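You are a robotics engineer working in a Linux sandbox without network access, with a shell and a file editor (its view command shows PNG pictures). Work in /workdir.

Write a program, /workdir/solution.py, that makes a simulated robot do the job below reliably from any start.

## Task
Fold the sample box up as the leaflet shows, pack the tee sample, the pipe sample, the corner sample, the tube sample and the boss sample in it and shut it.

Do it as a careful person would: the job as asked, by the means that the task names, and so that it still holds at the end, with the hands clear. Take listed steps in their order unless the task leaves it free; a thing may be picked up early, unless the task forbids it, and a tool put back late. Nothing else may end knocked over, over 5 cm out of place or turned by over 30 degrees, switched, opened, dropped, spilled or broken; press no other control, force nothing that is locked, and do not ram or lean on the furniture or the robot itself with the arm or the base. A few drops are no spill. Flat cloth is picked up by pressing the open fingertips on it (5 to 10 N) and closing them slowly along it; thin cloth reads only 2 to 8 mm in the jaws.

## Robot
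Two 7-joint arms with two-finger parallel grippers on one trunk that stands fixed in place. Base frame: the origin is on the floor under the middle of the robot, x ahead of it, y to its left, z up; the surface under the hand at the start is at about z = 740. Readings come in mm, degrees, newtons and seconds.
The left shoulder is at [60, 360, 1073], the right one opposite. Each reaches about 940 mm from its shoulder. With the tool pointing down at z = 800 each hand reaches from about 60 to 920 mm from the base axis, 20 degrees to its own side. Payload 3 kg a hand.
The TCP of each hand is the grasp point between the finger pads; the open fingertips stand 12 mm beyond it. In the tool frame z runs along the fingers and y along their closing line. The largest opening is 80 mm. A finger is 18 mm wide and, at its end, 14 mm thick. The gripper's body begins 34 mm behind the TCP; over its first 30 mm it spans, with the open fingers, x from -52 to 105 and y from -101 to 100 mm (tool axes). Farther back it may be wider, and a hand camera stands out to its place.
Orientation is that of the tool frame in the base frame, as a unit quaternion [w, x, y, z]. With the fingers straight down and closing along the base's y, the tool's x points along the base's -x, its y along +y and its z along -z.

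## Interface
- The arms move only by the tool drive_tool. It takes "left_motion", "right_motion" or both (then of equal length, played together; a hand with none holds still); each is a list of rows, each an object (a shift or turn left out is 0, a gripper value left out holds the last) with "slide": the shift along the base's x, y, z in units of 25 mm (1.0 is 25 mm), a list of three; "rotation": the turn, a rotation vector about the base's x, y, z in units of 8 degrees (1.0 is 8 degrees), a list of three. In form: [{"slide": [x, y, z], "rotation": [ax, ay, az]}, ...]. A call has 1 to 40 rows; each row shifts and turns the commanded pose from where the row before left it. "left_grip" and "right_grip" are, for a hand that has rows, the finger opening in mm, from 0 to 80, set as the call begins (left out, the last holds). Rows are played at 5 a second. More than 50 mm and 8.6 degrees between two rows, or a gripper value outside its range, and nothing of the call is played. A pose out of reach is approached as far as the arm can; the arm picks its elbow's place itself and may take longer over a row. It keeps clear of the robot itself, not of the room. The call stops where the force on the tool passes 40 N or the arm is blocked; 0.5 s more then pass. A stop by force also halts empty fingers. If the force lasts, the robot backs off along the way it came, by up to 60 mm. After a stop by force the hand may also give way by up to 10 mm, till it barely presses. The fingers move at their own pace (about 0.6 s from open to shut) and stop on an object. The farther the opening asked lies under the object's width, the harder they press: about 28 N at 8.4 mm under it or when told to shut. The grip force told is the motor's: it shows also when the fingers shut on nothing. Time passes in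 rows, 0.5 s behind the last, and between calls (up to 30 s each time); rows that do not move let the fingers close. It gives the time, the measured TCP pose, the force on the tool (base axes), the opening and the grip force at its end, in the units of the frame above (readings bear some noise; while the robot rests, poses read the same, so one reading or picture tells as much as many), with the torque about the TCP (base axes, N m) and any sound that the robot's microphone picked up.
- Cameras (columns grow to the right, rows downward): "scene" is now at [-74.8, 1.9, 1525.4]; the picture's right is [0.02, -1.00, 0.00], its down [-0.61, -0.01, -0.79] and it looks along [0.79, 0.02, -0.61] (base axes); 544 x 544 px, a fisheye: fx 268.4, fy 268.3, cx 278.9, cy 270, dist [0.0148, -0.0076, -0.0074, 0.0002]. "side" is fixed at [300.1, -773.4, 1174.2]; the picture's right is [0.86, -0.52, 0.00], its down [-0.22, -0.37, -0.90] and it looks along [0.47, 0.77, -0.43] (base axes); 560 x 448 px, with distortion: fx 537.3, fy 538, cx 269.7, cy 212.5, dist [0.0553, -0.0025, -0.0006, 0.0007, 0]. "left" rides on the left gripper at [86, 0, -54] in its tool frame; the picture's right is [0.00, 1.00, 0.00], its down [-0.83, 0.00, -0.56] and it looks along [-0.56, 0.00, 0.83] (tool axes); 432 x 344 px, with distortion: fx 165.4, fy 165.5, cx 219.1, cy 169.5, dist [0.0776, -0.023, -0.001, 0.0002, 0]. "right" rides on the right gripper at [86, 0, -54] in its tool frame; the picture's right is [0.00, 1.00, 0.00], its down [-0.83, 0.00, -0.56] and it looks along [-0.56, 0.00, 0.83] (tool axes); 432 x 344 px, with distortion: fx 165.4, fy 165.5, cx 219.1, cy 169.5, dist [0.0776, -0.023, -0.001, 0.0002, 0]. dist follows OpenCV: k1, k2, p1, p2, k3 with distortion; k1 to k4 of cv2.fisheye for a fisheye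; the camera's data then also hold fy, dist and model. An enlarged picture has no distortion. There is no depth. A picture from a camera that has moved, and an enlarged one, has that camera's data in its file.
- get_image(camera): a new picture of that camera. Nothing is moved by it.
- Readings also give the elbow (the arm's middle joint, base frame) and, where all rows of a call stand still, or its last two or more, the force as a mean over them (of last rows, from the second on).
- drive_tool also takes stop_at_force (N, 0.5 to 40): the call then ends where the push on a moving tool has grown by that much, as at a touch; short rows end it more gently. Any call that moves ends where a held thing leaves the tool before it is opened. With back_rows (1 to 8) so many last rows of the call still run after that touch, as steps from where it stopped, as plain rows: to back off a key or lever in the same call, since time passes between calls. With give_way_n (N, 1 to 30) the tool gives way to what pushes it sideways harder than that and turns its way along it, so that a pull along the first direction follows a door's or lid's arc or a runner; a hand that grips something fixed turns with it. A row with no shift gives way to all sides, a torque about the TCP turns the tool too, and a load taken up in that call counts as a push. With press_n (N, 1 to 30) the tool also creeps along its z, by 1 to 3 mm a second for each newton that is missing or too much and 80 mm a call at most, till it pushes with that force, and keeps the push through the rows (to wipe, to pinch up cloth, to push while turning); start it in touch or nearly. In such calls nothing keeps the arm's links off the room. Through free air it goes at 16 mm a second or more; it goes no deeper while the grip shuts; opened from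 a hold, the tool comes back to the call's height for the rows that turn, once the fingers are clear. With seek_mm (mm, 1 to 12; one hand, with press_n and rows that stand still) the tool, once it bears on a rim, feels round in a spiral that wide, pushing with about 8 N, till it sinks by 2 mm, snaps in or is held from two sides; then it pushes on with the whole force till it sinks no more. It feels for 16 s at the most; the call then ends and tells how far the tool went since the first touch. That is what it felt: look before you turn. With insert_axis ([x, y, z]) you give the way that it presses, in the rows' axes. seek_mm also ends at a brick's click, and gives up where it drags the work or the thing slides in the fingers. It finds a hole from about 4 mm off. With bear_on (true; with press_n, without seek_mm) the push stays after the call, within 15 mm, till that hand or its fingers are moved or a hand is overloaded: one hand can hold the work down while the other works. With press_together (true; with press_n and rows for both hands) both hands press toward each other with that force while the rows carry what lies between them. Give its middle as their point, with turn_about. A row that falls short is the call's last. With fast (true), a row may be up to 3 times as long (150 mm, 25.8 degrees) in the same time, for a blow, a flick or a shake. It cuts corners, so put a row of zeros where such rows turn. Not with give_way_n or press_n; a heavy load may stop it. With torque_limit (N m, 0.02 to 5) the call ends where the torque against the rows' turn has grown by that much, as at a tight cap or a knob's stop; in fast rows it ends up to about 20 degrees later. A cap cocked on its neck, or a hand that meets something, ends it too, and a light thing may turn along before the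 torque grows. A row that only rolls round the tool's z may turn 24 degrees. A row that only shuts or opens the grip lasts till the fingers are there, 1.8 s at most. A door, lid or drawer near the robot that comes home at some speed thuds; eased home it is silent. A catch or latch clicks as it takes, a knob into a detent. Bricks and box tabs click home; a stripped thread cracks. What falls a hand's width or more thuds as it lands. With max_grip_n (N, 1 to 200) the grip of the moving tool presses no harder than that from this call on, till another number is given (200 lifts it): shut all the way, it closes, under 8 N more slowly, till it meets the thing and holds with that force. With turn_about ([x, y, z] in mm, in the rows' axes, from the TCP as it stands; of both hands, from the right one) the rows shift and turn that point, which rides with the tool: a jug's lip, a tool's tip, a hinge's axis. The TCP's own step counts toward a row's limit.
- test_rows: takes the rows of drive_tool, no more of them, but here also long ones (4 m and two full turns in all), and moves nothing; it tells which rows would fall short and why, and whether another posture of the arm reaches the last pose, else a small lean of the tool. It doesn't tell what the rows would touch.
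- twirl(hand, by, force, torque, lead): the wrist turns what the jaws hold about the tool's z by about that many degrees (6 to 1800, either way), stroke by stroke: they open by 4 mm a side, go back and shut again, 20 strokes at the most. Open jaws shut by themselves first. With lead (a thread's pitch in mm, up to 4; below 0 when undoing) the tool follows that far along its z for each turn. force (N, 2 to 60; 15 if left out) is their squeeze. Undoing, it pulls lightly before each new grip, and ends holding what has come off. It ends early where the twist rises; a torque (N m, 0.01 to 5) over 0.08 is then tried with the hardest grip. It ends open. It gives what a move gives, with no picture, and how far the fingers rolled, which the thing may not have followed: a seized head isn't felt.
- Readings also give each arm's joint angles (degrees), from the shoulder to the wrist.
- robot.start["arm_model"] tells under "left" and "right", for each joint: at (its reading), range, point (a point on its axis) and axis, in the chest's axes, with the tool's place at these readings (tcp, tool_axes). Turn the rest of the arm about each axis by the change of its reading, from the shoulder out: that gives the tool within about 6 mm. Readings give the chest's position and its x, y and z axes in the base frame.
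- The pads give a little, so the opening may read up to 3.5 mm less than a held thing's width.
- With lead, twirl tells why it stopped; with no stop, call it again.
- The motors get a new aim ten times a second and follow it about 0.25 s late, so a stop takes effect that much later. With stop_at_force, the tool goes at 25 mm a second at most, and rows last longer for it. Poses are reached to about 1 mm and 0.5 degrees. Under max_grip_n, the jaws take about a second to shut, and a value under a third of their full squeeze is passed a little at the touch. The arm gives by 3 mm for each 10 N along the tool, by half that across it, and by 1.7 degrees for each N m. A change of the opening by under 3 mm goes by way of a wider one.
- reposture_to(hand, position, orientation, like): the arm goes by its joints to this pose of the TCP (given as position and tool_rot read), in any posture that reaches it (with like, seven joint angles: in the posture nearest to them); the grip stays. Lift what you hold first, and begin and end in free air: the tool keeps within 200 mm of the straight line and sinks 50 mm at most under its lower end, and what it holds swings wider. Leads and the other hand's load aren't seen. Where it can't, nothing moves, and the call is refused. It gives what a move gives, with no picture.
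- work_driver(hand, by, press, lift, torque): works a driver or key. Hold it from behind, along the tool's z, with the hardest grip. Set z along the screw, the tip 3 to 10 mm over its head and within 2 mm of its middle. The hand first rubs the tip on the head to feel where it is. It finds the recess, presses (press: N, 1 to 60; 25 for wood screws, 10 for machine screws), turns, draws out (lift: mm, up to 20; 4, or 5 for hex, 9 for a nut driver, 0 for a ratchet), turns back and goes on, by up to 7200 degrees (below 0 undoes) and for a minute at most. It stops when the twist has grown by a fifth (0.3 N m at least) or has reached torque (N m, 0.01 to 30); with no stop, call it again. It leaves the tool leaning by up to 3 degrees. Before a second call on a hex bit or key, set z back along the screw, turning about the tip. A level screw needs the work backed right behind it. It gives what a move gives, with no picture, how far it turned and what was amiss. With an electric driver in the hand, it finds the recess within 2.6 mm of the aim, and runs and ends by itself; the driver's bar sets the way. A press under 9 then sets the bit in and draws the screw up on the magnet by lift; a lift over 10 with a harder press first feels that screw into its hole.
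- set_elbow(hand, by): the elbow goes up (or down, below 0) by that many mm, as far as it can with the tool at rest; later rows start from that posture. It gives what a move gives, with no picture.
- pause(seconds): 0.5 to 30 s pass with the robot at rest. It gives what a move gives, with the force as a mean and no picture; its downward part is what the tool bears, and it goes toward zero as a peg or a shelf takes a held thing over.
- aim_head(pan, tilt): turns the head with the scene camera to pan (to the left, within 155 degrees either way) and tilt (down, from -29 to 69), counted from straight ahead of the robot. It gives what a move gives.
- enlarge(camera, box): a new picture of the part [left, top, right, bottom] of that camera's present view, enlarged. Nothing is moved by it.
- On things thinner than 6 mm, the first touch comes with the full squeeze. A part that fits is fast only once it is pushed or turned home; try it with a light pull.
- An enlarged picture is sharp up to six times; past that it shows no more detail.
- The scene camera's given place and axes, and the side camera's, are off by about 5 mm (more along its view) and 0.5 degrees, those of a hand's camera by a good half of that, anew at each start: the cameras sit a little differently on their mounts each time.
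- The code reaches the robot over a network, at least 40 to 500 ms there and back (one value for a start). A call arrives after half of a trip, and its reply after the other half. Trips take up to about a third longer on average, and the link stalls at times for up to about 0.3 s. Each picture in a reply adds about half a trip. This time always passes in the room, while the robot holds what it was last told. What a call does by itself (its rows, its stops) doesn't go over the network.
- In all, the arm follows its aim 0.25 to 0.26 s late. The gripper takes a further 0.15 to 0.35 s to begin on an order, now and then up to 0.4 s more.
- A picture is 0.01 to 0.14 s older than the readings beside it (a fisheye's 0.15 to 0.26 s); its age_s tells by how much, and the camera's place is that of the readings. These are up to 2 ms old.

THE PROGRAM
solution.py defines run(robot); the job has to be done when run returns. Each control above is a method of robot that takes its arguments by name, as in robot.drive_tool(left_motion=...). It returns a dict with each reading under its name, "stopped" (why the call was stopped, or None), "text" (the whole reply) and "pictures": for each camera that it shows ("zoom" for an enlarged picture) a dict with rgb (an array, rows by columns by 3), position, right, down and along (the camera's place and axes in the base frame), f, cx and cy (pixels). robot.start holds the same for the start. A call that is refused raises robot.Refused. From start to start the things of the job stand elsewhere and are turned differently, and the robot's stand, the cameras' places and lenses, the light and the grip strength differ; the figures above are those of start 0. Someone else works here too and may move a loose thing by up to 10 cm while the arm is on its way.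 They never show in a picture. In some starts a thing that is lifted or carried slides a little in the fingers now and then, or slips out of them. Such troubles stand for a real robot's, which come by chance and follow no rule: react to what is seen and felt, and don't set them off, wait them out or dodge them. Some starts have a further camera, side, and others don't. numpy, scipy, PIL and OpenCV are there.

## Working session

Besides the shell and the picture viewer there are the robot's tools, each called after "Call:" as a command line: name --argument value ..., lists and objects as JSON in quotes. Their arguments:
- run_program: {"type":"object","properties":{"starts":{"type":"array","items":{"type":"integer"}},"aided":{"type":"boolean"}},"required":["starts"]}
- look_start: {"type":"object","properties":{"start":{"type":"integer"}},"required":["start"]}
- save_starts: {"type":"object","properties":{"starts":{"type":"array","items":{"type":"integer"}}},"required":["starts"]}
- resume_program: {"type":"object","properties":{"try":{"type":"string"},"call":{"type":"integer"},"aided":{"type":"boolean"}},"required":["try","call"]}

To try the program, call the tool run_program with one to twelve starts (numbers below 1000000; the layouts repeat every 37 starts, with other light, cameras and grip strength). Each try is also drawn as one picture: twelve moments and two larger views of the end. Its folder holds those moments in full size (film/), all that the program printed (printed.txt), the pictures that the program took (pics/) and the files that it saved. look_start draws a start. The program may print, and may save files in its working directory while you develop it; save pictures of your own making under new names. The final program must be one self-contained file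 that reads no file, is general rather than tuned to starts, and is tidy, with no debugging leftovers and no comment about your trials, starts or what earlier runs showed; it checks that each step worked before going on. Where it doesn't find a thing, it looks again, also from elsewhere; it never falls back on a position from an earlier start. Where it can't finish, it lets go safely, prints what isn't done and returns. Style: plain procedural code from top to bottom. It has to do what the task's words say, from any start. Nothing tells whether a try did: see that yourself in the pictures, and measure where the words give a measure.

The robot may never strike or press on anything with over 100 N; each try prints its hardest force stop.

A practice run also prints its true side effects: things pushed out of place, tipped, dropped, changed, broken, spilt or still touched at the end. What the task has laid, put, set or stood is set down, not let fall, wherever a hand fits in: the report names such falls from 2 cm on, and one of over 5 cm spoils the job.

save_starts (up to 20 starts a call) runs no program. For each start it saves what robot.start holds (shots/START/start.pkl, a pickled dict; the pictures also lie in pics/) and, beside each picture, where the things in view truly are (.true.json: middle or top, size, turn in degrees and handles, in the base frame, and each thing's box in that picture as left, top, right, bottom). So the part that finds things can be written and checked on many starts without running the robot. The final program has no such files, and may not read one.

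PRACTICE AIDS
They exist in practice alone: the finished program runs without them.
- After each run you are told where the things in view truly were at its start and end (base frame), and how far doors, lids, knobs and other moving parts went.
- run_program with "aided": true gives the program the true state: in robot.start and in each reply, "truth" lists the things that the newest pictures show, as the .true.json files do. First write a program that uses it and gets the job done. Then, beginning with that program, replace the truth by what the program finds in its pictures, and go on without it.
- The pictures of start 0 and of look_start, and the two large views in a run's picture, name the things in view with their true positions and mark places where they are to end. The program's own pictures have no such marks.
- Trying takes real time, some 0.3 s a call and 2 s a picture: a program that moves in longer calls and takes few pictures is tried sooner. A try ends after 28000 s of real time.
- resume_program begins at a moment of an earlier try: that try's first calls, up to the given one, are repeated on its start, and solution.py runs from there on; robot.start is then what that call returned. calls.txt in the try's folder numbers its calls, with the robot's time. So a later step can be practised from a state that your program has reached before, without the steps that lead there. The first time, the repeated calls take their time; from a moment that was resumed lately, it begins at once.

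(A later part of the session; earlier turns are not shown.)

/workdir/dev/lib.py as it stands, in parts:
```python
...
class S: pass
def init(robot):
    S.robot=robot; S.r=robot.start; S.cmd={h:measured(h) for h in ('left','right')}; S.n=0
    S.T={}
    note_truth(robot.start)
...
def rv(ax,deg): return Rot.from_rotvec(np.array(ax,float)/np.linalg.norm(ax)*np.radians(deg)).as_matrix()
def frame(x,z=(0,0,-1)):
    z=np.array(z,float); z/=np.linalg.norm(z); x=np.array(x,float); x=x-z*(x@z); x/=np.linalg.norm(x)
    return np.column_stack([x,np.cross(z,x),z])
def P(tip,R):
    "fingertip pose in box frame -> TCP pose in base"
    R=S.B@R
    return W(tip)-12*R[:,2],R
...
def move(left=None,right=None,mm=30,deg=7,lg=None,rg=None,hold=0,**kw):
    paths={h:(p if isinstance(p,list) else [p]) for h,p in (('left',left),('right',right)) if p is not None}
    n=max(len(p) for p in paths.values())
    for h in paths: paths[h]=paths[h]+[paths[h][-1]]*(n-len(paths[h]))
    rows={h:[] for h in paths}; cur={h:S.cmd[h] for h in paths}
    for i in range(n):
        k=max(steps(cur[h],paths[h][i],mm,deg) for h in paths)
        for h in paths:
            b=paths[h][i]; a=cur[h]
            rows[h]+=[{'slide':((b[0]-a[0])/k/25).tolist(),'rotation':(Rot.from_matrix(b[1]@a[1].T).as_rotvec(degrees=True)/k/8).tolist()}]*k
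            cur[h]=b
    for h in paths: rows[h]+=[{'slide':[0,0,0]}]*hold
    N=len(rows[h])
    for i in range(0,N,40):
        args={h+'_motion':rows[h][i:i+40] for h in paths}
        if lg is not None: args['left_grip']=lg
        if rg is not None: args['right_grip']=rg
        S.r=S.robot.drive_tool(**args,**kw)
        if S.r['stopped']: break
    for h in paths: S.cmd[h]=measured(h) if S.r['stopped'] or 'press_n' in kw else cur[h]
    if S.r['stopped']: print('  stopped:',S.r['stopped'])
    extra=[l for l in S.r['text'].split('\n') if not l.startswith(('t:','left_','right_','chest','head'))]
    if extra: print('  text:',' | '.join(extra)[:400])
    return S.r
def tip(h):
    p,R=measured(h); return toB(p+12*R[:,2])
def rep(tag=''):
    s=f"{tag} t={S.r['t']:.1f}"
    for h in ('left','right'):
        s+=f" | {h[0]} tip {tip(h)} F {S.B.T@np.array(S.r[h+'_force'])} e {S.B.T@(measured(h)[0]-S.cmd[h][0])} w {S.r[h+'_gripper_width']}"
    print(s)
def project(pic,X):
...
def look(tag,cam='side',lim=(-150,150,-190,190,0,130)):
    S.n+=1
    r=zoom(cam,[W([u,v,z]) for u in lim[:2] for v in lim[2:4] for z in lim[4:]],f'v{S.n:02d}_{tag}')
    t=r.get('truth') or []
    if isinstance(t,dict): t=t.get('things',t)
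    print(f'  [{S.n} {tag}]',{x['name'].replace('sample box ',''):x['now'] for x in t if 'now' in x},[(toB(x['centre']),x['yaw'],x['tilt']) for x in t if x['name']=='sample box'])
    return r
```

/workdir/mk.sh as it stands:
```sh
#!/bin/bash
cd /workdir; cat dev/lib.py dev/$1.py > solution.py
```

Call:
run_program --starts '[12]' --aided true

```text
start 12: the program ran to its end; ended at 55 s after 32 calls; force stops 0; side effects: none; picture: runs/005_start12/film.png
truly, at the start (base frame, mm): sample box middle [548.0, -118.0, 741.0], turned -177.0 degrees; tee sample middle [617.0, 182.0, 755.0], turned -72.0 degrees; sample box inside top [548.0, -119.0, 743.0], turned -177.0 degrees; pipe sample middle [503.0, 157.0, 755.0], turned 164.0 degrees; corner sample middle [608.0, 102.0, 755.0], turned 145.0 degrees; tube sample middle [712.0, 199.0, 755.0], turned 164.0 degrees; boss sample middle [488.0, 276.0, 754.0], turned -97.0 degrees; sample box front wall middle [542.0, -11.0, 741.0], turned to -0.0 degrees (shut 90.0, open 0.0); sample box back wall middle [554.0, -225.0, 741.0], turned to -0.0 degrees (shut 90.0, open 0.0); sample box right side middle [431.0, -125.0, 741.0], turned to 0.0 degrees (shut 90.0, open 0.0); sample box left side middle [665.0, -111.0, 741.0], turned to 0.0 degrees (shut 90.0, open 0.0); sample box wall top middle [540.0, 18.0, 741.0], turned to -0.0 degrees (shut 90.0, open 0.0); sample box right front ear middle [425.0, -17.0, 741.0], turned to -0.0 degrees (shut 90.0, open 0.0); sample box left front ear middle [659.0, -4.0, 741.0], turned to -0.0 degrees (shut 90.0, open 0.0); sample box inner wall middle [538.0, 47.0, 741.0], turned to -0.0 degrees (shut 90.0, open 0.0); sample box right back ear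 middle [438.0, -231.0, 741.0], turned to 0.0 degrees (shut 90.0, open 0.0)
truly, at the end (base frame, mm): sample box middle [548.0, -118.0, 741.0], turned -177.0 degrees; tee sample middle [617.0, 182.0, 755.0], turned -72.0 degrees; sample box inside top [548.0, -119.0, 743.0], turned -177.0 degrees; pipe sample middle [503.0, 157.0, 755.0], turned 164.0 degrees; corner sample middle [608.0, 102.0, 755.0], turned 145.0 degrees; tube sample middle [712.0, 199.0, 755.0], turned 164.0 degrees; boss sample middle [488.0, 276.0, 754.0], turned -97.0 degrees; sample box back wall middle [554.0, -225.0, 741.0], turned to -0.0 degrees (shut 90.0, open 0.0); sample box front wall middle [542.0, -11.0, 741.0], turned to -0.0 degrees (shut 90.0, open 0.0); sample box right side middle [431.0, -125.0, 742.0], turned to 0.0 degrees (shut 90.0, open 0.0); sample box left side middle [665.0, -111.0, 742.0], turned to 0.0 degrees (shut 90.0, open 0.0); sample box wall top middle [540.0, 18.0, 741.0], turned to -0.0 degrees (shut 90.0, open 0.0); sample box right back ear middle [438.0, -231.0, 742.0], turned to 0.0 degrees (shut 90.0, open 0.0); sample box left back ear middle [671.0, -217.0, 742.0], turned to 0.0 degrees (shut 90.0, open 0.0); sample box right front ear middle [425.0, -17.0, 742.0], turned to -0.0 degrees (shut 90.0, open 0.0); sample box left front ear middle [659.0, -4.0, 742.0], turned to -0.0 degrees (shut 90.0, open 0.0)
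truly, parts that move: sample box front wall turns from 90 (shut) to 0 (open) degrees: -0 at the start, -0 to -0 on the way, -0 at the end; sample box back wall turns from 90 (shut) to 0 (open) degrees: -0 at the start, -0 to -0 on the way, -0 at the end; sample box right side turns from 90 (shut) to 0 (open) degrees: 0 at the start, 0 to 0 on the way, 0 at the end; sample box left side turns from 90 (shut) to 0 (open) degrees: 0 at the start, 0 to 0 on the way, 0 at the end; sample box wall top turns from 90 (shut) to 0 (open) degrees: -0 at the start, -0 to -0 on the way, -0 at the end; sample box right front ear turns from 90 (shut) to 0 (open) degrees: -0 at the start, -0 to -0 on the way, -0 at the end; sample box left front ear turns from 90 (shut) to 0 (open) degrees: -0 at the start, -0 to -0 on the way, -0 at the end; sample box inner wall turns from 90 (shut) to 0 (open) degrees: -0 at the start, -0 to -0 on the way, -0 at the end
 0.6] e [0. 0. 0.] w 0.0
  text: right joints allow a turn about the tool's z of: [100.0, -280.0]
still t=34.6 | l tip [  51.2 -430.2  225.1] F [-0.1  0.  -0.2] e [-0.  -0.2  0. ] w 80.6 | r tip [  -1.  -230.4    0.5] F [-0.5  0.4  0.3] e [0. 0. 0.] w 0.0
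  text: right joints allow a turn about the tool's z of: [100.0, -280.0]
z2 t=36.5 | l tip [  51.2 -430.2  225.1] F [ 0.7 -0.2  0.4] e [-0.  -0.2  0. ] w 80.6 | r tip [  -0.2 -229.7    1.9] F [-1.1  0.1  0.9] e [-0.2  0.3 -0.1] w 0.0
  text: right joints allow a turn about the tool's z of: [100.0, -280.0]
z1 t=38.3 | l tip [  51.2 -430.2  225.1] F [0.2 0.1 0.4] e [-0.  -0.2  0. ] w 80.6 | r tip [  -0.2 -229.6    0.7] F [-0.4  0.5  0.2] e [-0.2  0.4 -0.3] w 0.0
  text: right joints allow a turn about the tool's z of: [100.0, -280.0]
z0 t=40.1 | l tip [  51.2 -430.2  225.1] F [ 0.6 -0.6 -0.4] e [-0.  -0.2  0. ] w 80.6 | r tip [  -0.1 -229.6    0.7] F [0.3 0.2 0.4] e [-0.1  0.4  0.7] w 0.0
  text: right joints allow a turn about the tool's z of: [100.0, -280.0]
z-1 t=41.9 | l tip [  51.3 -430.2  225.1] F [-0.1  0.2  0.2] e [ 0.1 -0.2  0. ] w 80.6 | r tip [  -0.2 -229.7    0.3] F [0.7 0.4 2.4] e [-0.2  0.3  1.3] w 0.0
  text: right joints allow a turn about the tool's z of: [100.0, -280.0]
z-2 t=43.7 | l tip [  51.2 -430.2  225.1] F [ 0.5  1.1 -0.6] e [-0.  -0.2  0. ] w 80.6 | r tip [  -0.2 -229.7    0.3] F [-0.5 -0.1  3.2] e [-0.2  0.3  2.3] w 0.0
  text: right joints allow a turn about the tool's z of: [100.0, -280.0]
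z-3 t=45.5 | l tip [  51.3 -430.2  225.1] F [-0.7 -0.1 -0.7] e [ 0.1 -0.2  0. ] w 80.6 | r tip [  -0.2 -229.7    0.3] F [0.  0.6 5.4] e [-0.2  0.3  3.3] w 0.0
  text: right joints allow a turn about the tool's z of: [220.0, -180.0]
  [3 hand] {'back wall': -0.0, 'front wall': -0.0, 'right side': 0.0, 'left side': 0.0, 'wall top': -0.0, 'right back ear': 0.0, 'left back ear': 0.0, 'right front ear': -0.0, 'left front ear': -0.0} [(array([0., 0., 1.]), -177.0, 0)]
  [4 tip] {'back wall': -0.0, 'front wall': -0.0, 'right side': 0.0, 'left side': 0.0, 'wall top': -0.0, 'right back ear': 0.0, 'left back ear': 0.0, 'right front ear': -0.0, 'left front ear': -0.0} [(array([0., 0., 1.]), -177.0, 0)]
  text: right joints allow a turn about the tool's z of: [220.0, -180.0]
  [5 tip] {'back wall': -0.0, 'front wall': -0.0, 'right side': 0.0, 'left side': 0.0, 'wall top': -0.0, 'right back ear': 0.0, 'left back ear': 0.0, 'right front ear': -0.0, 'left front ear': -0.0} [(array([0., 0., 1.]), -177.0, 0)]
```

```bash
cd /workdir; d=$(ls -d runs/* | tail -1); head -48 $d/printed.txt | cut -c1-260; cat > sheet.py <<'E'
import sys,glob,os
from PIL import Image,ImageDraw
# sheet.py pattern [cols] [width] [rundir]
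d=sys.argv[4] if len(sys.argv)>4 else sorted(glob.glob('/workdir/runs/*'),key=os.path.getmtime)[-1]
fs=[]
for p in sys.argv[1].split(','): fs+=sorted(glob.glob(d+'/'+p))
cols=int(sys.argv[2]) if len(sys.argv)>2 else 3; w=int(sys.argv[3]) if len(sys.argv)>3 else 480
h=int(w*.8); rows=(len(fs)+cols-1)//cols
W=Image.new('RGB',(cols*w,rows*h))
for i,f in enumerate(fs):
    im=Image.open(f).convert('RGB'); k=min(w/im.width,h/im.height); im=im.resize((int(im.width*k),int(im.height*k)),Image.LANCZOS).point(lambda v:255*(v/255)**.75)
    ImageDraw.Draw(im).text((3,3),os.path.basename(f),fill=(255,255,0))
    W.paste(im,((i%cols)*w,(i//cols)*h))
W.save('/workdir/pics/s.png'); print(d,len(fs))
E
python3 sheet.py 'v*.png'
```

```text
<class 'list'> 16
[ 0.  0. -1.]
  text: right joints allow a turn about the tool's z of: [100.0, -260.0]
 t=2.2 | l tip [  51.2 -430.   225.1] F [0.  0.6 0.4] e [0. 0. 0.] w 80.6 | r tip [-32.  -91.3 126.3] F [0.3 0.6 1.2] e [ 1.9 -1.3 -0.7] w 79.9
dict_keys(['stopped', 'text', 't', 'left_position', 'left_tool_rot', 'left_force', 'left_wrist_torque', 'left_gripper_width', 'left_finger_force', 'left_joint angles', 'left_elbow', 'right_position', 'right_tool_rot', 'right_force', 'right_wrist_torque', 'righ
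  text: right joints allow a turn about the tool's z of: [120.0, -260.0]
 t=6.6 | l tip [  51.2 -429.9  225.1] F [-0.8 -0.5  0.4] e [0.  0.1 0. ] w 80.6 | r tip [-32.1  60.  127.4] F [ 1.1 -0.3  0.4] e [1.8 0.  0.4] w 79.9
dict_keys(['stopped', 'text', 't', 'left_position', 'left_tool_rot', 'left_force', 'left_wrist_torque', 'left_gripper_width', 'left_finger_force', 'left_joint angles', 'left_elbow', 'right_position', 'right_tool_rot', 'right_force', 'right_wrist_torque', 'righ
  text: right joints allow a turn about the tool's z of: [150.0, -240.0]
 t=11.2 | l tip [  51.1 -429.9  225.1] F [-0.7 -0.2  0.1] e [-0.1  0.1  0. ] w 80.6 | r tip [-32.7 220.2 127.4] F [-0.1 -0.9 -0.1] e [1.2 0.2 0.4] w 79.9
dict_keys(['stopped', 'text', 't', 'left_position', 'left_tool_rot', 'left_force', 'left_wrist_torque', 'left_gripper_width', 'left_finger_force', 'left_joint angles', 'left_elbow', 'right_position', 'right_tool_rot', 'right_force', 'right_wrist_torque', 'righ
t: 11.2
left_position: [474.5, 308.6, 977.1]
left_tool_rot: [0.0, 0.0, 1.0, 0.0]
left_force: [0.7, 0.2, 0.1]
left_wrist_torque: [-0.01, -0.01, -0.02]
left_gripper_width: 80.6
left_finger_force: 0.0
left_joint angles: [3.2, -14.4, 3.9, 149.8, 1.4, 44.6, 6.0]
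left_elbow: [62.0, 353.2, 1397.6]
right_position: [598.9, -335.8, 877.3]
right_tool_rot: [-0.294, -0.024, 0.955, -0.008]
right_force: [0.1, 0.9, -0.1]
right_wrist_torque: [-0.01, -0.02, -0.02]
right_gripper_width: 79.9
right_finger_force: 0.1
right_joint angles: [4.1, 33.2, -1.7, 98.7, 0.6, 82.4, -0.7]
right_elbow: [302.1, -341.8, 1293.2]
right joints allow a turn about the tool's z of: [150.0, -240.0]
chest position: [-0.1, -0.1, 1073.0]
chest axes: [[1.0, -0.0001, 0.0], [0.0001, 1.0, 0.0], [0.0, 0.0, 1.0]]
head pan, tilt: [9.9, 42.8]
  text: right joints allow a turn about the tool's z of: [130.0, -270.0]
  stopped: stopped in row 31 (right hand): the force on the tool changed by as much as was asked; the commanded pose now lies on the row's line, as far along as the tool got
  text: right joints allow a turn about the tool's z of: [140.0, -270.0] | stopped in row 31 (right hand): the force on the tool changed by as much as was asked; the commanded pose now lies on the row's line, as far along as the tool got
touch base t=23.2 | l tip [  51.2 -430.2  225.1] F [ 0.9 -0.7 -0.5] e [-0.  -0.2  0. ] w 80.6 | r tip [0.6 0.5 3.3] F [-0.6  0.1 -1.2] e [0. 0. 0.] w 0.0
t: 23.2
left_position: [474.4, 308.9, 977.1]
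left_tool_rot: [0.0, 0.0, 1.0, 0.0]
left_force: [-0.9, 0.7, -0.5]
left_wrist_torque: [0.01, 0.01, -0.01]
left_gripper_width: 80.6
left_finger_force: 0.1
left_joint angles: [3.2, -14.4, 3.9, 149.8, 1.4, 44.6, 6.0]
left_elbow: [62.0, 353.2, 1397.6]
right_position: [547.5, -118.5, 755.3]
right_tool_rot: [-0.002, -0.028, 1.0, -0.002]
right_force: [0.6, -0.1, -1.2]
/workdir/runs/005_start12 5
```

View /workdir/pics/s.png

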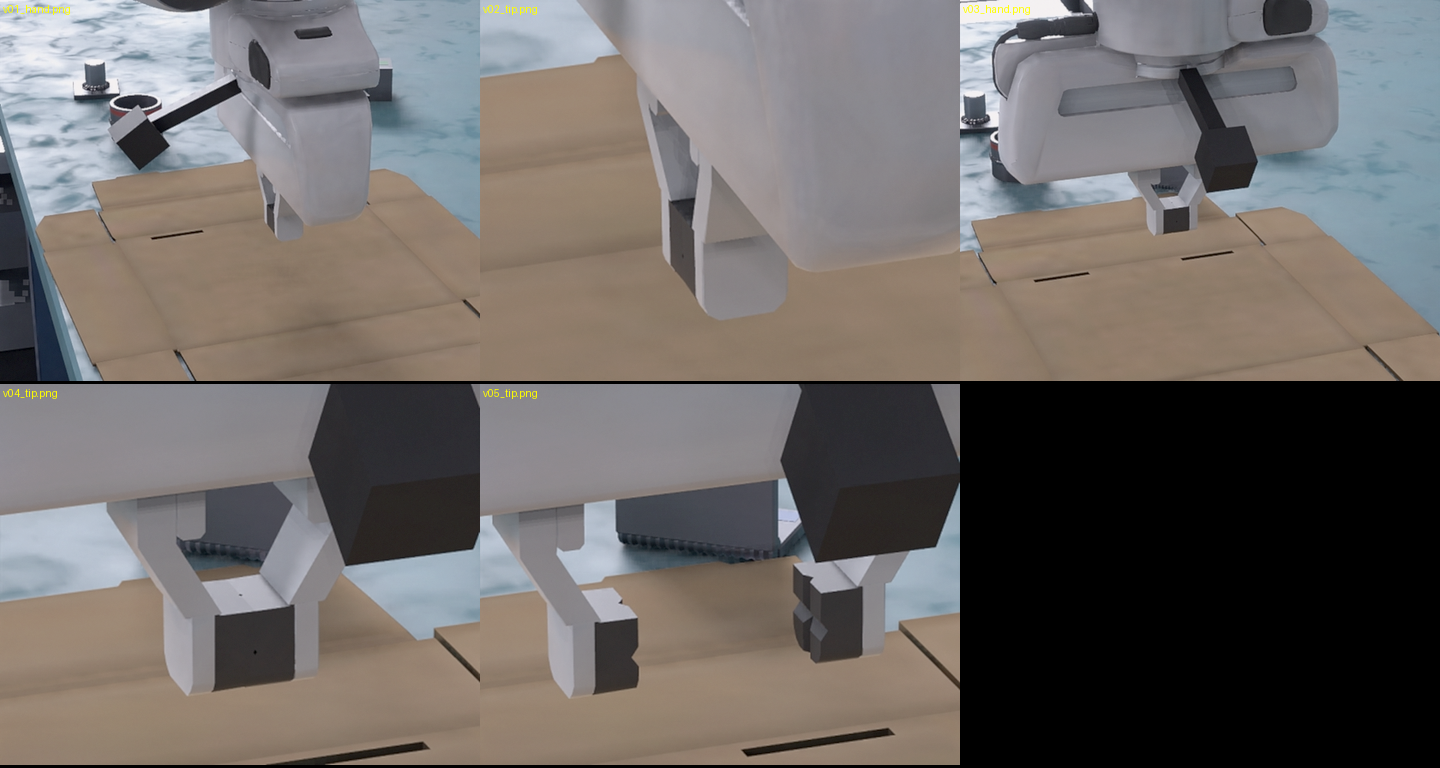

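```bash
cd /workdir; cat > t3.py <<'E'
import sys; sys.path.insert(0,'dev')
from lib import *
o=pickle.load(open('runs/005_start12/blank.pkl','rb'))
S.c=np.array([548,-118,740.]); S.B=rv([0,0,1],-176.8)
k=3
us=np.arange(-160,160,1/k); vs=np.arange(-210,345,1/k)
V,U=np.meshgrid(vs,us)
X=S.c+np.stack([U,V,np.full_like(U,3)],-1).reshape(-1,3)@S.B.T
acc=np.zeros(U.shape+(3,)); best=np.full(U.shape,1e9)
for key,p in o.items():
    uv=project(p,X).reshape(U.shape+(2,)).astype(np.float32)
    im=cv2.remap(p['rgb'],uv[...,0],uv[...,1],cv2.INTER_CUBIC)
    h,w=p['rgb'].shape[:2]
    ok=(uv[...,0]>2)&(uv[...,0]<w-3)&(uv[...,1]>2)&(uv[...,1]<h-3)
    v0=key[0] if isinstance(key,tuple) else key
    cost=np.abs(V-v0)+(0 if isinstance(key,tuple) else 300)
    m=ok&(cost<best); acc[m]=im[m]; best[m]=cost[m]
im=(255*(acc/255)**.6).astype(np.uint8).copy()
for v in range(-200,341,20):
    x=int((v+210)*k); cv2.line(im,(x,0),(x,10),(255,255,0)); cv2.putText(im,str(v),(x-12,22),0,.35,(255,255,0))
    for u in range(-140,141,20): cv2.circle(im,(x,int((u+160)*k)),1,(255,0,0),-1)
for u in range(-140,141,20):
    y=int((u+160)*k); cv2.putText(im,str(u),(2,y+3),0,.35,(255,255,0))
Image.fromarray(im).save('pics/s.png')
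E
python3 t3.py
```

```text
(no output)
```

View /workdir/pics/s.png

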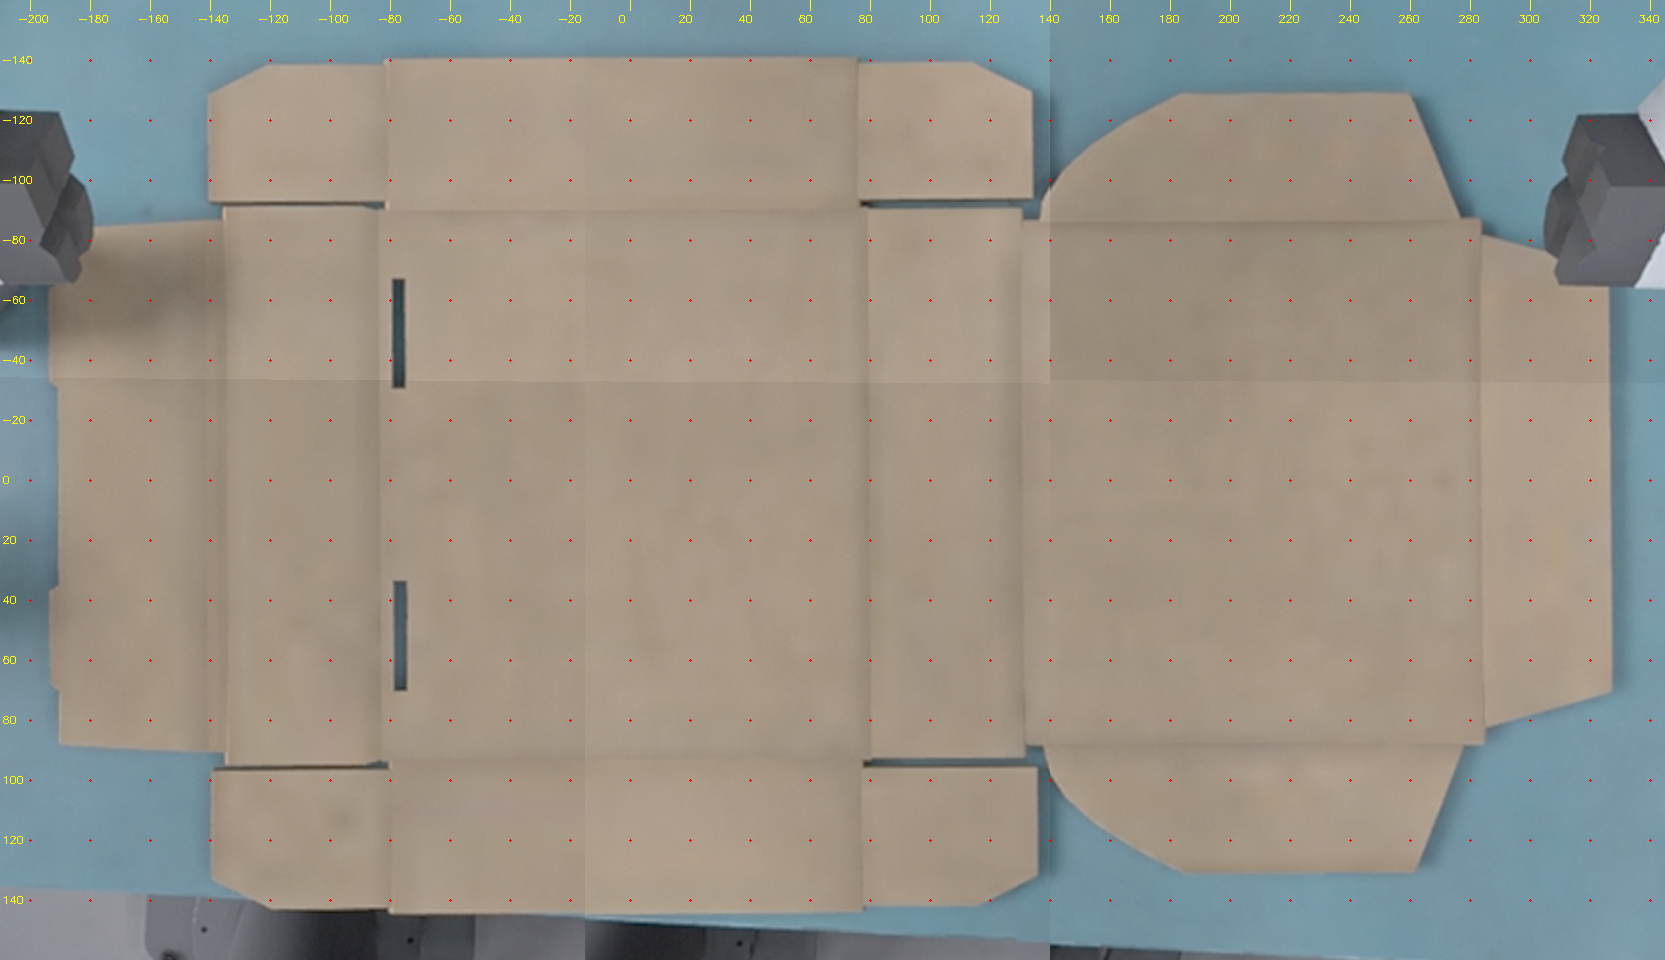

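```bash
cd /workdir; cat >> dev/lib.py <<'E'
_log=[]
def print(*a):
    _log.append(' '.join(str(x) for x in a))
    open('log.txt','w').write('\n'.join(_log)+'\n')
E
sed -i "s/not l.startswith(('t:','left_','right_','chest','head'))/not l.startswith(('t:','left_','right_','chest','head','stopped')) and 'joints allow' not in l/; s/print('  stopped:',S.r\['stopped'\])/print('  stopped:',S.r['stopped'][:110])/" dev/lib.py
cat > dev/e2.py <<'E'
def run(robot):
    init(robot)
    RL=frame([1,0,0],[0,.5,-.866]); RL=frame([0,-1,0],[0,.5,-.866])
    RR=frame([-1,0,0]); RR=frame([1,0,0])
    move(left=P([30,-60,60],RL),right=P([-158,50,60],RR),lg=0,rg=0)
    move(left=P([30,-60,9],RL),right=P([-158,50,4],RR),hold=2)
    move(left=P([30,-60,9],RL),hold=8,press_n=12,bear_on=True); rep('press')
    move(right=P([-158,50,0.8],RR),hold=2); rep('down')
    move(right=P([-148,50,0.8],RR),mm=.5,stop_at_force=3); rep('touch')
    u0=tip('right')[0]
    move(right=S.cmd['right'],hold=4); rep('still')
    L=51.5
    for th in (0,5,10,15,20,30,40,50):
        t=np.radians(th)
        move(right=P([u0+1.0+L*(1-np.cos(t)),50,.8+L*np.sin(t)],RR),mm=2,hold=3); rep(f'th{th}')
        if th in (10,20,30,50): look(f'th{th}',lim=(-170,-80,-100,140,0,70))
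    move(right=P([-175,50,45],RR),hold=3); look('rel',lim=(-170,-80,-100,140,0,70))
    robot.pause(seconds=10); look('rel',lim=(-170,-80,-100,140,0,70))
E
./mk.sh e2
```

```text
(no output)
```

Call:
run_program --starts '[12]' --aided true

```text
start 12: the program ran to its end; ended at 53 s after 22 calls; force stops 0; side effects: sample box is still touched; picture: runs/006_start12/film.png
truly, at the start (base frame, mm): sample box middle [548.0, -118.0, 741.0], turned -177.0 degrees; tee sample middle [617.0, 182.0, 755.0], turned -72.0 degrees; sample box inside top [548.0, -119.0, 743.0], turned -177.0 degrees; pipe sample middle [503.0, 157.0, 755.0], turned 164.0 degrees; corner sample middle [608.0, 102.0, 755.0], turned 145.0 degrees; tube sample middle [712.0, 199.0, 755.0], turned 164.0 degrees; boss sample middle [488.0, 276.0, 754.0], turned -97.0 degrees; sample box front wall middle [542.0, -11.0, 741.0], turned to -0.0 degrees (shut 90.0, open 0.0); sample box back wall middle [554.0, -225.0, 741.0], turned to -0.0 degrees (shut 90.0, open 0.0); sample box right side middle [431.0, -125.0, 741.0], turned to 0.0 degrees (shut 90.0, open 0.0); sample box left side middle [665.0, -111.0, 741.0], turned to 0.0 degrees (shut 90.0, open 0.0); sample box wall top middle [540.0, 18.0, 741.0], turned to -0.0 degrees (shut 90.0, open 0.0); sample box right front ear middle [425.0, -17.0, 741.0], turned to -0.0 degrees (shut 90.0, open 0.0); sample box left front ear middle [659.0, -4.0, 741.0], turned to -0.0 degrees (shut 90.0, open 0.0); sample box inner wall middle [538.0, 47.0, 741.0], turned to -0.0 degrees (shut 90.0, open 0.0); sample box right back ear middle [438.0, -231.0, 741.0], turned to 0.0 degrees (shut 90.0, open 0.0)
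truly, at the end (base frame, mm): sample box middle [549.0, -120.0, 741.0], turned -177.0 degrees; tee sample middle [617.0, 182.0, 755.0], turned -72.0 degrees; sample box inside top [549.0, -122.0, 743.0], turned -177.0 degrees; pipe sample middle [503.0, 157.0, 755.0], turned 164.0 degrees; corner sample middle [608.0, 102.0, 755.0], turned 145.0 degrees; tube sample middle [712.0, 199.0, 755.0], turned 164.0 degrees; boss sample middle [488.0, 276.0, 754.0], turned -97.0 degrees; sample box front wall middle [543.0, -13.0, 741.0], turned to 0.0 degrees (shut 90.0, open 0.0); sample box wall top middle [542.0, 16.0, 742.0], turned to -0.0 degrees (shut 90.0, open 0.0); sample box left side middle [666.0, -115.0, 742.0], turned to 0.5 degrees (shut 90.0, open 0.0); sample box left back ear middle [671.0, -221.0, 742.0], turned to 0.0 degrees (shut 90.0, open 0.0); sample box right front ear middle [426.0, -19.0, 742.0], turned to 0.0 degrees (shut 90.0, open 0.0); sample box inner wall middle [541.0, 44.0, 742.0], turned to -0.0 degrees (shut 90.0, open 0.0); sample box right side middle [432.0, -126.0, 742.0], turned to 0.0 degrees (shut 90.0, open 0.0); sample box left front ear middle [660.0, -7.0, 742.0], turned to 0.0 degrees (shut 90.0, open 0.0); sample box back wall middle [554.0, -228.0, 741.0], turned to 0.0 degrees (shut 90.0, open 0.0)
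truly, parts that move: sample box front wall turns from 90 (shut) to 0 (open) degrees: -0 at the start, -0 to -0 on the way, 0 at the end; sample box back wall turns from 90 (shut) to 0 (open) degrees: -0 at the start, -0 to -0 on the way, 0 at the end; sample box right side turns from 90 (shut) to 0 (open) degrees: 0 at the start, 0 to 0 on the way, 0 at the end; sample box left side turns from 90 (shut) to 0 (open) degrees: 0 at the start, 0 to 0.5 on the way, 0.5 at the end; sample box wall top turns from 90 (shut) to 0 (open) degrees: -0 at the start, -0 to -0 on the way, -0 at the end; sample box right front ear turns from 90 (shut) to 0 (open) degrees: -0 at the start, -0 to -0 on the way, 0 at the end; sample box left front ear turns from 90 (shut) to 0 (open) degrees: -0 at the start, -0 to -0 on the way, 0 at the end; sample box inner wall turns from 90 (shut) to 0 (open) degrees: -0 at the start, -0 to -0 on the way, -0 at the end
```

```bash
cd /workdir; d=$(ls -dt runs/* | head -1); cat $d/log.txt; python3 sheet.py 'v*.png'
```

```text
press t=8.5 | l tip [ 27.5 -54.9   7.6] F [ 1.2 -3.2 11.2] e [0. 0. 0.] w 0.1 | r tip [-157.3   51.2    3.7] F [-0.3  0.3 -0.1] e [ 0.8  1.2 -0.3] w 0.2
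down t=10.1 | l tip [ 27.4 -54.8   7.6] F [ 1.7 -3.7 10.6] e [-0.1  0.1  0. ] w 0.1 | r tip [-157.5   51.     0.6] F [0.5 0.9 0.5] e [ 0.6  1.  -0.2] w 0.2
  stopped: stopped in row 16 (right hand): the force on the tool changed by as much as was asked; the commanded pose now 
touch t=14.3 | l tip [ 27.6 -54.4   7.4] F [ 1.7 -3.2 11.4] e [ 0.   0.5 -0.2] w 0.1 | r tip [-152.2   49.3    0.3] F [-1.2  0.5  0.5] e [0. 0. 0.] w 0.2
still t=16.4 | l tip [ 27.6 -54.4   7.4] F [ 1.8 -2.5 12.4] e [ 0.   0.5 -0.2] w 0.1 | r tip [-152.1   48.1    0.6] F [1.  0.6 0.4] e [ 0.  -1.2  0.3] w 0.2
th0 t=18.2 | l tip [ 27.6 -54.4   7.3] F [ 0.4 -2.2 12.7] e [ 0.   0.5 -0.3] w 0.1 | r tip [-152.    49.9    1.8] F [ 0.1 -0.7  0.5] e [-0.8 -0.1  1. ] w 0.2
th5 t=20.5 | l tip [ 27.5 -54.5   7.3] F [ 0.2 -2.4 12.5] e [ 0.   0.5 -0.3] w 0.1 | r tip [-152.    49.3    7. ] F [-0.6 -0.1  0.4] e [-1.  -0.7  1.7] w 0.2
th10 t=22.8 | l tip [ 27.5 -54.4   7.3] F [ 1.3 -2.6 13.8] e [ 0.   0.6 -0.3] w 0.1 | r tip [-150.6   50.4   10.3] F [-0.2  0.4  0.3] e [-0.2  0.4  0.6] w 0.2
  [1 th10] {'front wall': 0.0, 'left side': 0.5, 'left back ear': 0.0, 'wall top': -0.0, 'right front ear': 0.0, 'inner wall': -0.0, 'right side': 0.0, 'left front ear': 0.0, 'back wall': 0.0} [(array([-0.9,  2. ,  1. ]), -177.0, 0)]
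th15 t=25.8 | l tip [ 27.5 -54.4   7.3] F [ 0.6 -2.3 13.8] e [ 0.   0.6 -0.3] w 0.1 | r tip [-150.    50.7   14.9] F [-0.1 -1.1  0. ] e [-0.6  0.7  0.8] w 0.2
th20 t=28.0 | l tip [ 27.6 -54.3   7.3] F [ 0.5 -1.3 13.1] e [ 0.   0.6 -0.3] w 0.1 | r tip [-148.9   49.3   19.2] F [-0.2 -0.7  0.8] e [-0.8 -0.7  0.8] w 0.2
  [2 th20] {'front wall': 0.0, 'left side': 0.5, 'left back ear': 0.0, 'wall top': -0.0, 'right front ear': 0.0, 'inner wall': -0.0, 'right side': 0.0, 'left front ear': 0.0, 'back wall': 0.0} [(array([-0.9,  2. ,  1. ]), -177.0, 0)]
th30 t=31.5 | l tip [ 27.6 -54.3   7.3] F [ 1.3 -1.8 12.9] e [ 0.   0.6 -0.3] w 0.1 | r tip [-144.8   50.6   26.8] F [ 0.1  0.8 -0.6] e [-0.5  0.6  0.2] w 0.2
  [3 th30] {'front wall': 0.0, 'left side': 0.5, 'left back ear': 0.0, 'wall top': -0.0, 'right front ear': 0.0, 'inner wall': -0.0, 'right side': 0.0, 'left front ear': 0.0, 'back wall': 0.0} [(array([-0.9,  2. ,  1. ]), -177.0, 0)]
th40 t=35.0 | l tip [ 27.5 -54.3   7.3] F [-0.4 -2.  13. ] e [-0.1  0.6 -0.3] w 0.1 | r tip [-139.2   49.6   34.5] F [-0.1  0.1 -0.4] e [-0.1 -0.4  0.6] w 0.2
th50 t=37.5 | l tip [ 27.5 -54.3   7.3] F [ 0.3 -1.3 12.6] e [-0.1  0.6 -0.3] w 0.1 | r tip [-132.5   49.7   41.1] F [0.2 0.3 0.6] e [ 0.3 -0.3  0.8] w 0.2
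  [4 th50] {'front wall': 0.0, 'left side': 0.5, 'wall top': -0.0, 'left back ear': 0.0, 'right front ear': 0.0, 'inner wall': -0.0, 'right side': 0.0, 'left front ear': 0.0, 'back wall': 0.0} [(array([-0.9,  2. ,  1. ]), -177.0, 0)]
  [5 rel] {'front wall': 0.0, 'wall top': -0.0, 'left side': 0.5, 'left back ear': 0.0, 'right front ear': 0.0, 'inner wall': -0.0, 'right side': 0.0, 'left front ear': 0.0, 'back wall': 0.0} [(array([-0.9,  2. ,  1. ]), -177.0, 0)]
  [6 rel] {'front wall': 0.0, 'wall top': -0.0, 'left side': 0.5, 'left back ear': 0.0, 'right front ear': 0.0, 'inner wall': -0.0, 'right side': 0.0, 'left front ear': 0.0, 'back wall': 0.0} [(array([-0.9,  2. ,  1. ]), -177.0, 0)]
/workdir/runs/006_start12 6
```

View /workdir/pics/s.png

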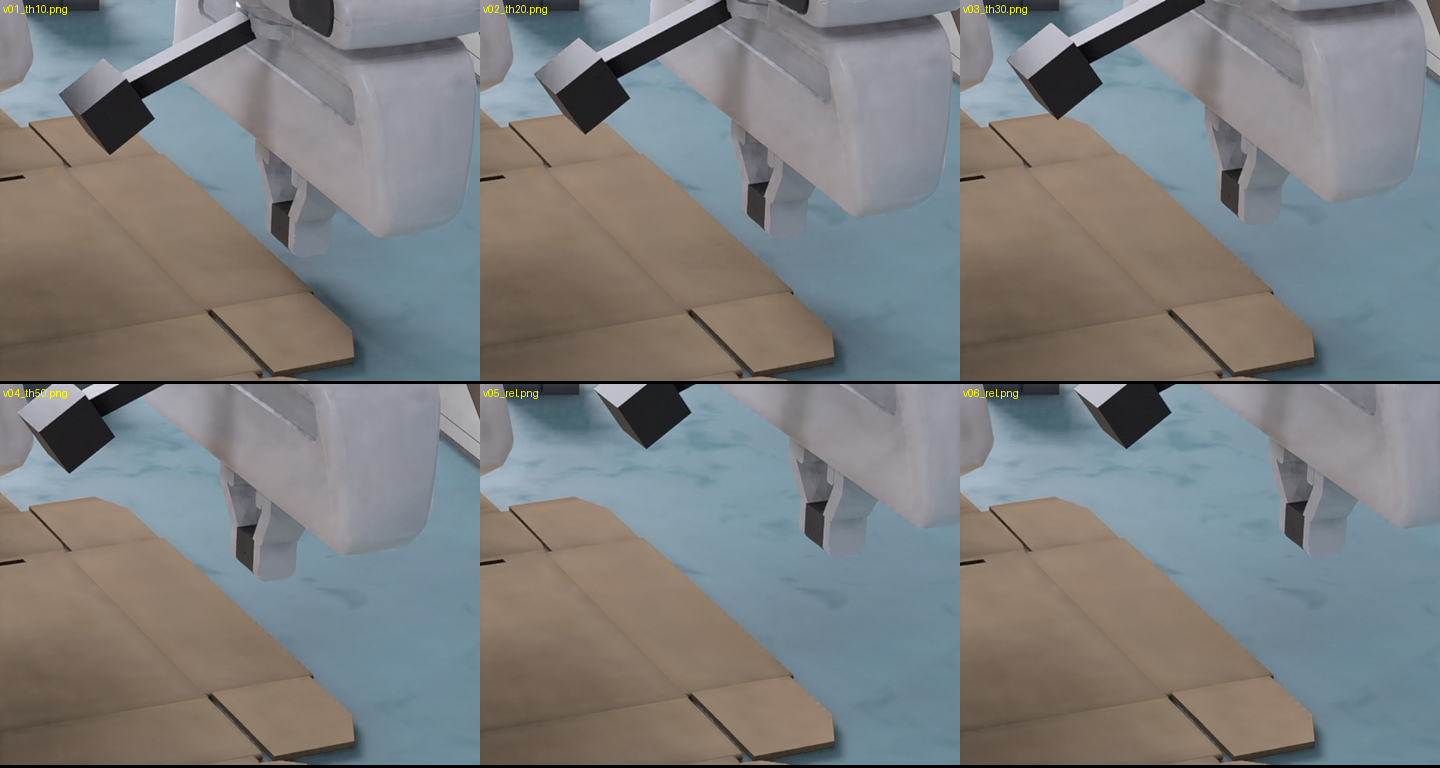

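```bash
cd /workdir; sed -i "s/for h in ('left','right'):\n        s+=/X/" dev/lib.py; python3 - <<'E'
s=open('/workdir/dev/lib.py').read()
s=s.replace("def rep(tag=''):","def rep(tag='',hs='lr'):").replace("""    for h in ('left','right'):
        s+=""","""    for h in [x for x in ('left','right') if x[0] in hs]:
        s+=""")
s=s.replace("""{x['name'].replace('sample box ',''):x['now'] for x in t if 'now' in x}""","""' '.join(f"{''.join(w[0] for w in x['name'].split()[2:])}={x['now']:.0f}" for x in sorted(t,key=lambda x:x['name']) if 'now' in x)""")
open('/workdir/dev/lib.py','w').write(s)
E
cat > dev/e2.py <<'E'
def run(robot):
    init(robot)
    RL=frame([0,-1,0],[0,.5,-.866])
    RR=frame([1,0,0])
    move(left=P([30,-60,60],RL),right=P([-158,50,60],RR),lg=0,rg=0)
    move(left=P([30,-60,9],RL),right=P([-158,50,4],RR),hold=2)
    move(left=P([30,-60,9],RL),hold=8,press_n=15,bear_on=True); rep('press')
    move(right=P([-158,50,-1],RR),hold=2); rep('down')
    for u in (-152,-151,-150,-149,-148):
        move(right=P([u,50,-.5],RR),mm=2,hold=3); rep(f'u{u}')
    L=51.5
    for th in (5,10,15,20,30,40,50):
        t=np.radians(th)
        move(right=P([-148+L*(1-np.cos(t)),50,L*np.sin(t)],RR),mm=2,hold=3); rep(f'th{th}','r')
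        if th in (10,20,30,50): look(f'th{th}',lim=(-170,-80,-100,140,0,70))
    move(right=P([-175,50,45],RR),hold=3); look('rel',lim=(-170,-80,-100,140,0,70))
    robot.pause(seconds=5); look('rel',lim=(-170,-80,-100,140,0,70))
E
./mk.sh e2
```

```text
(no output)
```

Call:
run_program --starts '[12]' --aided true

```text
start 12: the program ran to its end; ended at 49 s after 24 calls; force stops 1, the hardest at 40 N; side effects: sample box is still touched; picture: runs/007_start12/film.png
truly, at the start (base frame, mm): sample box middle [548.0, -118.0, 741.0], turned -177.0 degrees; tee sample middle [617.0, 182.0, 755.0], turned -72.0 degrees; sample box inside top [548.0, -119.0, 743.0], turned -177.0 degrees; pipe sample middle [503.0, 157.0, 755.0], turned 164.0 degrees; corner sample middle [608.0, 102.0, 755.0], turned 145.0 degrees; tube sample middle [712.0, 199.0, 755.0], turned 164.0 degrees; boss sample middle [488.0, 276.0, 754.0], turned -97.0 degrees; sample box front wall middle [542.0, -11.0, 741.0], turned to -0.0 degrees (shut 90.0, open 0.0); sample box back wall middle [554.0, -225.0, 741.0], turned to -0.0 degrees (shut 90.0, open 0.0); sample box right side middle [431.0, -125.0, 741.0], turned to 0.0 degrees (shut 90.0, open 0.0); sample box left side middle [665.0, -111.0, 741.0], turned to 0.0 degrees (shut 90.0, open 0.0); sample box wall top middle [540.0, 18.0, 741.0], turned to -0.0 degrees (shut 90.0, open 0.0); sample box right front ear middle [425.0, -17.0, 741.0], turned to -0.0 degrees (shut 90.0, open 0.0); sample box left front ear middle [659.0, -4.0, 741.0], turned to -0.0 degrees (shut 90.0, open 0.0); sample box inner wall middle [538.0, 47.0, 741.0], turned to -0.0 degrees (shut 90.0, open 0.0); sample box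 right back ear middle [438.0, -231.0, 741.0], turned to 0.0 degrees (shut 90.0, open 0.0)
truly, at the end (base frame, mm): sample box middle [545.0, -120.0, 741.0], turned -177.0 degrees; tee sample middle [617.0, 182.0, 755.0], turned -72.0 degrees; sample box inside top [545.0, -122.0, 743.0], turned -177.0 degrees; pipe sample middle [503.0, 157.0, 755.0], turned 164.0 degrees; corner sample middle [608.0, 102.0, 755.0], turned 145.0 degrees; tube sample middle [712.0, 199.0, 755.0], turned 164.0 degrees; boss sample middle [488.0, 276.0, 754.0], turned -97.0 degrees; sample box front wall middle [540.0, -13.0, 742.0], turned to 0.0 degrees (shut 90.0, open 0.0); sample box wall top middle [538.0, 16.0, 742.0], turned to -0.0 degrees (shut 90.0, open 0.0); sample box left side middle [662.0, -115.0, 742.0], turned to 0.2 degrees (shut 90.0, open 0.0); sample box left back ear middle [667.0, -221.0, 742.0], turned to 0.0 degrees (shut 90.0, open 0.0); sample box right front ear middle [423.0, -19.0, 742.0], turned to 0.0 degrees (shut 90.0, open 0.0); sample box inner wall middle [537.0, 44.0, 742.0], turned to -0.0 degrees (shut 90.0, open 0.0); sample box right side middle [428.0, -126.0, 742.0], turned to 0.0 degrees (shut 90.0, open 0.0); sample box left front ear middle [657.0, -7.0, 742.0], turned to 0.0 degrees (shut 90.0, open 0.0); sample box back wall middle [550.0, -227.0, 741.0], turned to 0.0 degrees (shut 90.0, open 0.0)
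truly, parts that move: sample box front wall turns from 90 (shut) to 0 (open) degrees: -0 at the start, -0 to -0 on the way, 0 at the end; sample box back wall turns from 90 (shut) to 0 (open) degrees: -0 at the start, -0 to -0 on the way, 0 at the end; sample box right side turns from 90 (shut) to 0 (open) degrees: 0 at the start, 0 to 0 on the way, 0 at the end; sample box left side turns from 90 (shut) to 0 (open) degrees: 0 at the start, 0 to 0.2 on the way, 0.2 at the end; sample box wall top turns from 90 (shut) to 0 (open) degrees: -0 at the start, -0 to -0 on the way, -0 at the end; sample box right front ear turns from 90 (shut) to 0 (open) degrees: -0 at the start, -0 to -0 on the way, 0 at the end; sample box left front ear turns from 90 (shut) to 0 (open) degrees: -0 at the start, -0 to -0 on the way, 0 at the end; sample box inner wall turns from 90 (shut) to 0 (open) degrees: -0 at the start, -0 to -0 on the way, -0 at the end
```

```bash
cd /workdir; d=$(ls -dt runs/* | head -1); cat $d/log.txt; python3 sheet.py 'v*.png' 3 400
```

```text
press t=8.3 | l tip [ 27.8 -54.9   7.5] F [ 2.  -4.5 15.5] e [0. 0. 0.] w 0.1 | r tip [-156.6   51.9    3.6] F [-0.3  0.3 -0.1] e [ 1.4  1.9 -0.4] w 0.2
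  stopped: stopped in row 3 (right hand): the force on the tool passed its limit at 40 N (the readings are from after the
  text: stops so far: 1, the hardest at 40 N
down t=9.7 | l tip [ 28.2 -54.9   7.8] F [ 1.8 -1.4  3.5] e [0.4 0.1 0.3] w 0.1 | r tip [-157.    51.     0.5] F [-0.2 -0.4  0.1] e [0. 0. 0.] w 0.2
  text: stops so far: 1, the hardest at 40 N
u-152 t=11.9 | l tip [ 27.8 -55.    7.8] F [ 0.1 -0.1  0.7] e [-0.  -0.1  0.3] w 0.1 | r tip [-153.    49.7    0.3] F [-2.4 -0.1  3. ] e [-1.  -0.3  0.8] w 0.2
  text: stops so far: 1, the hardest at 40 N
u-151 t=13.7 | l tip [ 27.9 -55.    7.8] F [-0.  -0.7  1. ] e [ 0.1 -0.1  0.3] w 0.1 | r tip [-152.3   49.6    0.3] F [-1.8 -0.1  3.9] e [-1.3 -0.4  0.8] w 0.2
  text: stops so far: 1, the hardest at 40 N
u-150 t=15.5 | l tip [ 27.9 -55.    7.8] F [ 0.6 -0.5  0.1] e [ 0.1 -0.1  0.3] w 0.1 | r tip [-151.9   49.7    0.3] F [-3.3  0.4  2.5] e [-1.9 -0.3  0.8] w 0.2
  text: stops so far: 1, the hardest at 40 N
u-149 t=17.4 | l tip [ 27.9 -55.    7.8] F [ 0.4 -0.2  2.1] e [ 0.1 -0.1  0.3] w 0.1 | r tip [-151.3   50.2    0.4] F [-2.9 -0.4  2.7] e [-2.3  0.2  0.9] w 0.2
  text: stops so far: 1, the hardest at 40 N
u-148 t=19.3 | l tip [ 27.9 -55.    7.8] F [1.  0.6 0.9] e [ 0.1 -0.1  0.3] w 0.1 | r tip [-149.7   50.6    0.4] F [-2.6  0.3  3.6] e [-1.7  0.6  0.9] w 0.2
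  text: stops so far: 1, the hardest at 40 N
th5 t=21.4 | r tip [-149.2   50.2    4.6] F [-0.9 -0.1  0.1] e [-1.4  0.2  0.1] w 0.2
  text: stops so far: 1, the hardest at 40 N
th10 t=23.6 | r tip [-148.   50.    8.] F [-0.2 -0.7  0.8] e [-0.8  0.  -0.9] w 0.2
  [1 th10] bw=0 fw=0 iw=-0 lbe=0 lfe=0 ls=0 rfe=0 rs=0 wt=-0 [(array([3.1, 1.8, 1. ]), -177.0, 0)]
  text: stops so far: 1, the hardest at 40 N
th15 t=26.8 | r tip [-147.1   50.3   13.2] F [ 0.1  0.8 -0.6] e [-0.8  0.3 -0.1] w 0.2
  text: stops so far: 1, the hardest at 40 N
th20 t=28.9 | r tip [-145.3   49.9   16.8] F [-0.1  0.1 -0.4] e [-0.4 -0.1 -0.8] w 0.2
  [2 th20] bw=0 fw=0 iw=-0 lbe=0 lfe=0 ls=0 rfe=0 rs=0 wt=-0 [(array([3.1, 1.8, 1. ]), -177.0, 0)]
  text: stops so far: 1, the hardest at 40 N
th30 t=32.4 | r tip [-141.4   49.4   25.1] F [0.2 0.3 0.6] e [-0.3 -0.6 -0.6] w 0.2
  [3 th30] bw=0 fw=0 iw=-0 lbe=0 lfe=0 ls=0 rfe=0 rs=0 wt=-0 [(array([3.1, 1.8, 1. ]), -177.0, 0)]
  text: stops so far: 1, the hardest at 40 N
th40 t=35.8 | r tip [-136.5   49.9   33.4] F [-0.  -0.2  0.6] e [-0.5 -0.1  0.3] w 0.2
  text: stops so far: 1, the hardest at 40 N
th50 t=38.5 | r tip [-131.2   50.6   40.1] F [0.1 0.7 0.1] e [-1.6  0.6  0.6] w 0.2
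  [4 th50] bw=0 fw=0 iw=-0 lbe=0 lfe=0 ls=0 rfe=0 rs=0 wt=-0 [(array([3.1, 1.8, 1. ]), -177.0, 0)]
  text: stops so far: 1, the hardest at 40 N
  [5 rel] bw=0 fw=0 iw=-0 lbe=0 lfe=0 ls=0 rfe=0 rs=0 wt=-0 [(array([3.1, 1.8, 1. ]), -177.0, 0)]
  [6 rel] bw=0 fw=0 iw=-0 lbe=0 lfe=0 ls=0 rfe=0 rs=0 wt=-0 [(array([3.1, 1.8, 1. ]), -177.0, 0)]
/workdir/runs/007_start12 6
```

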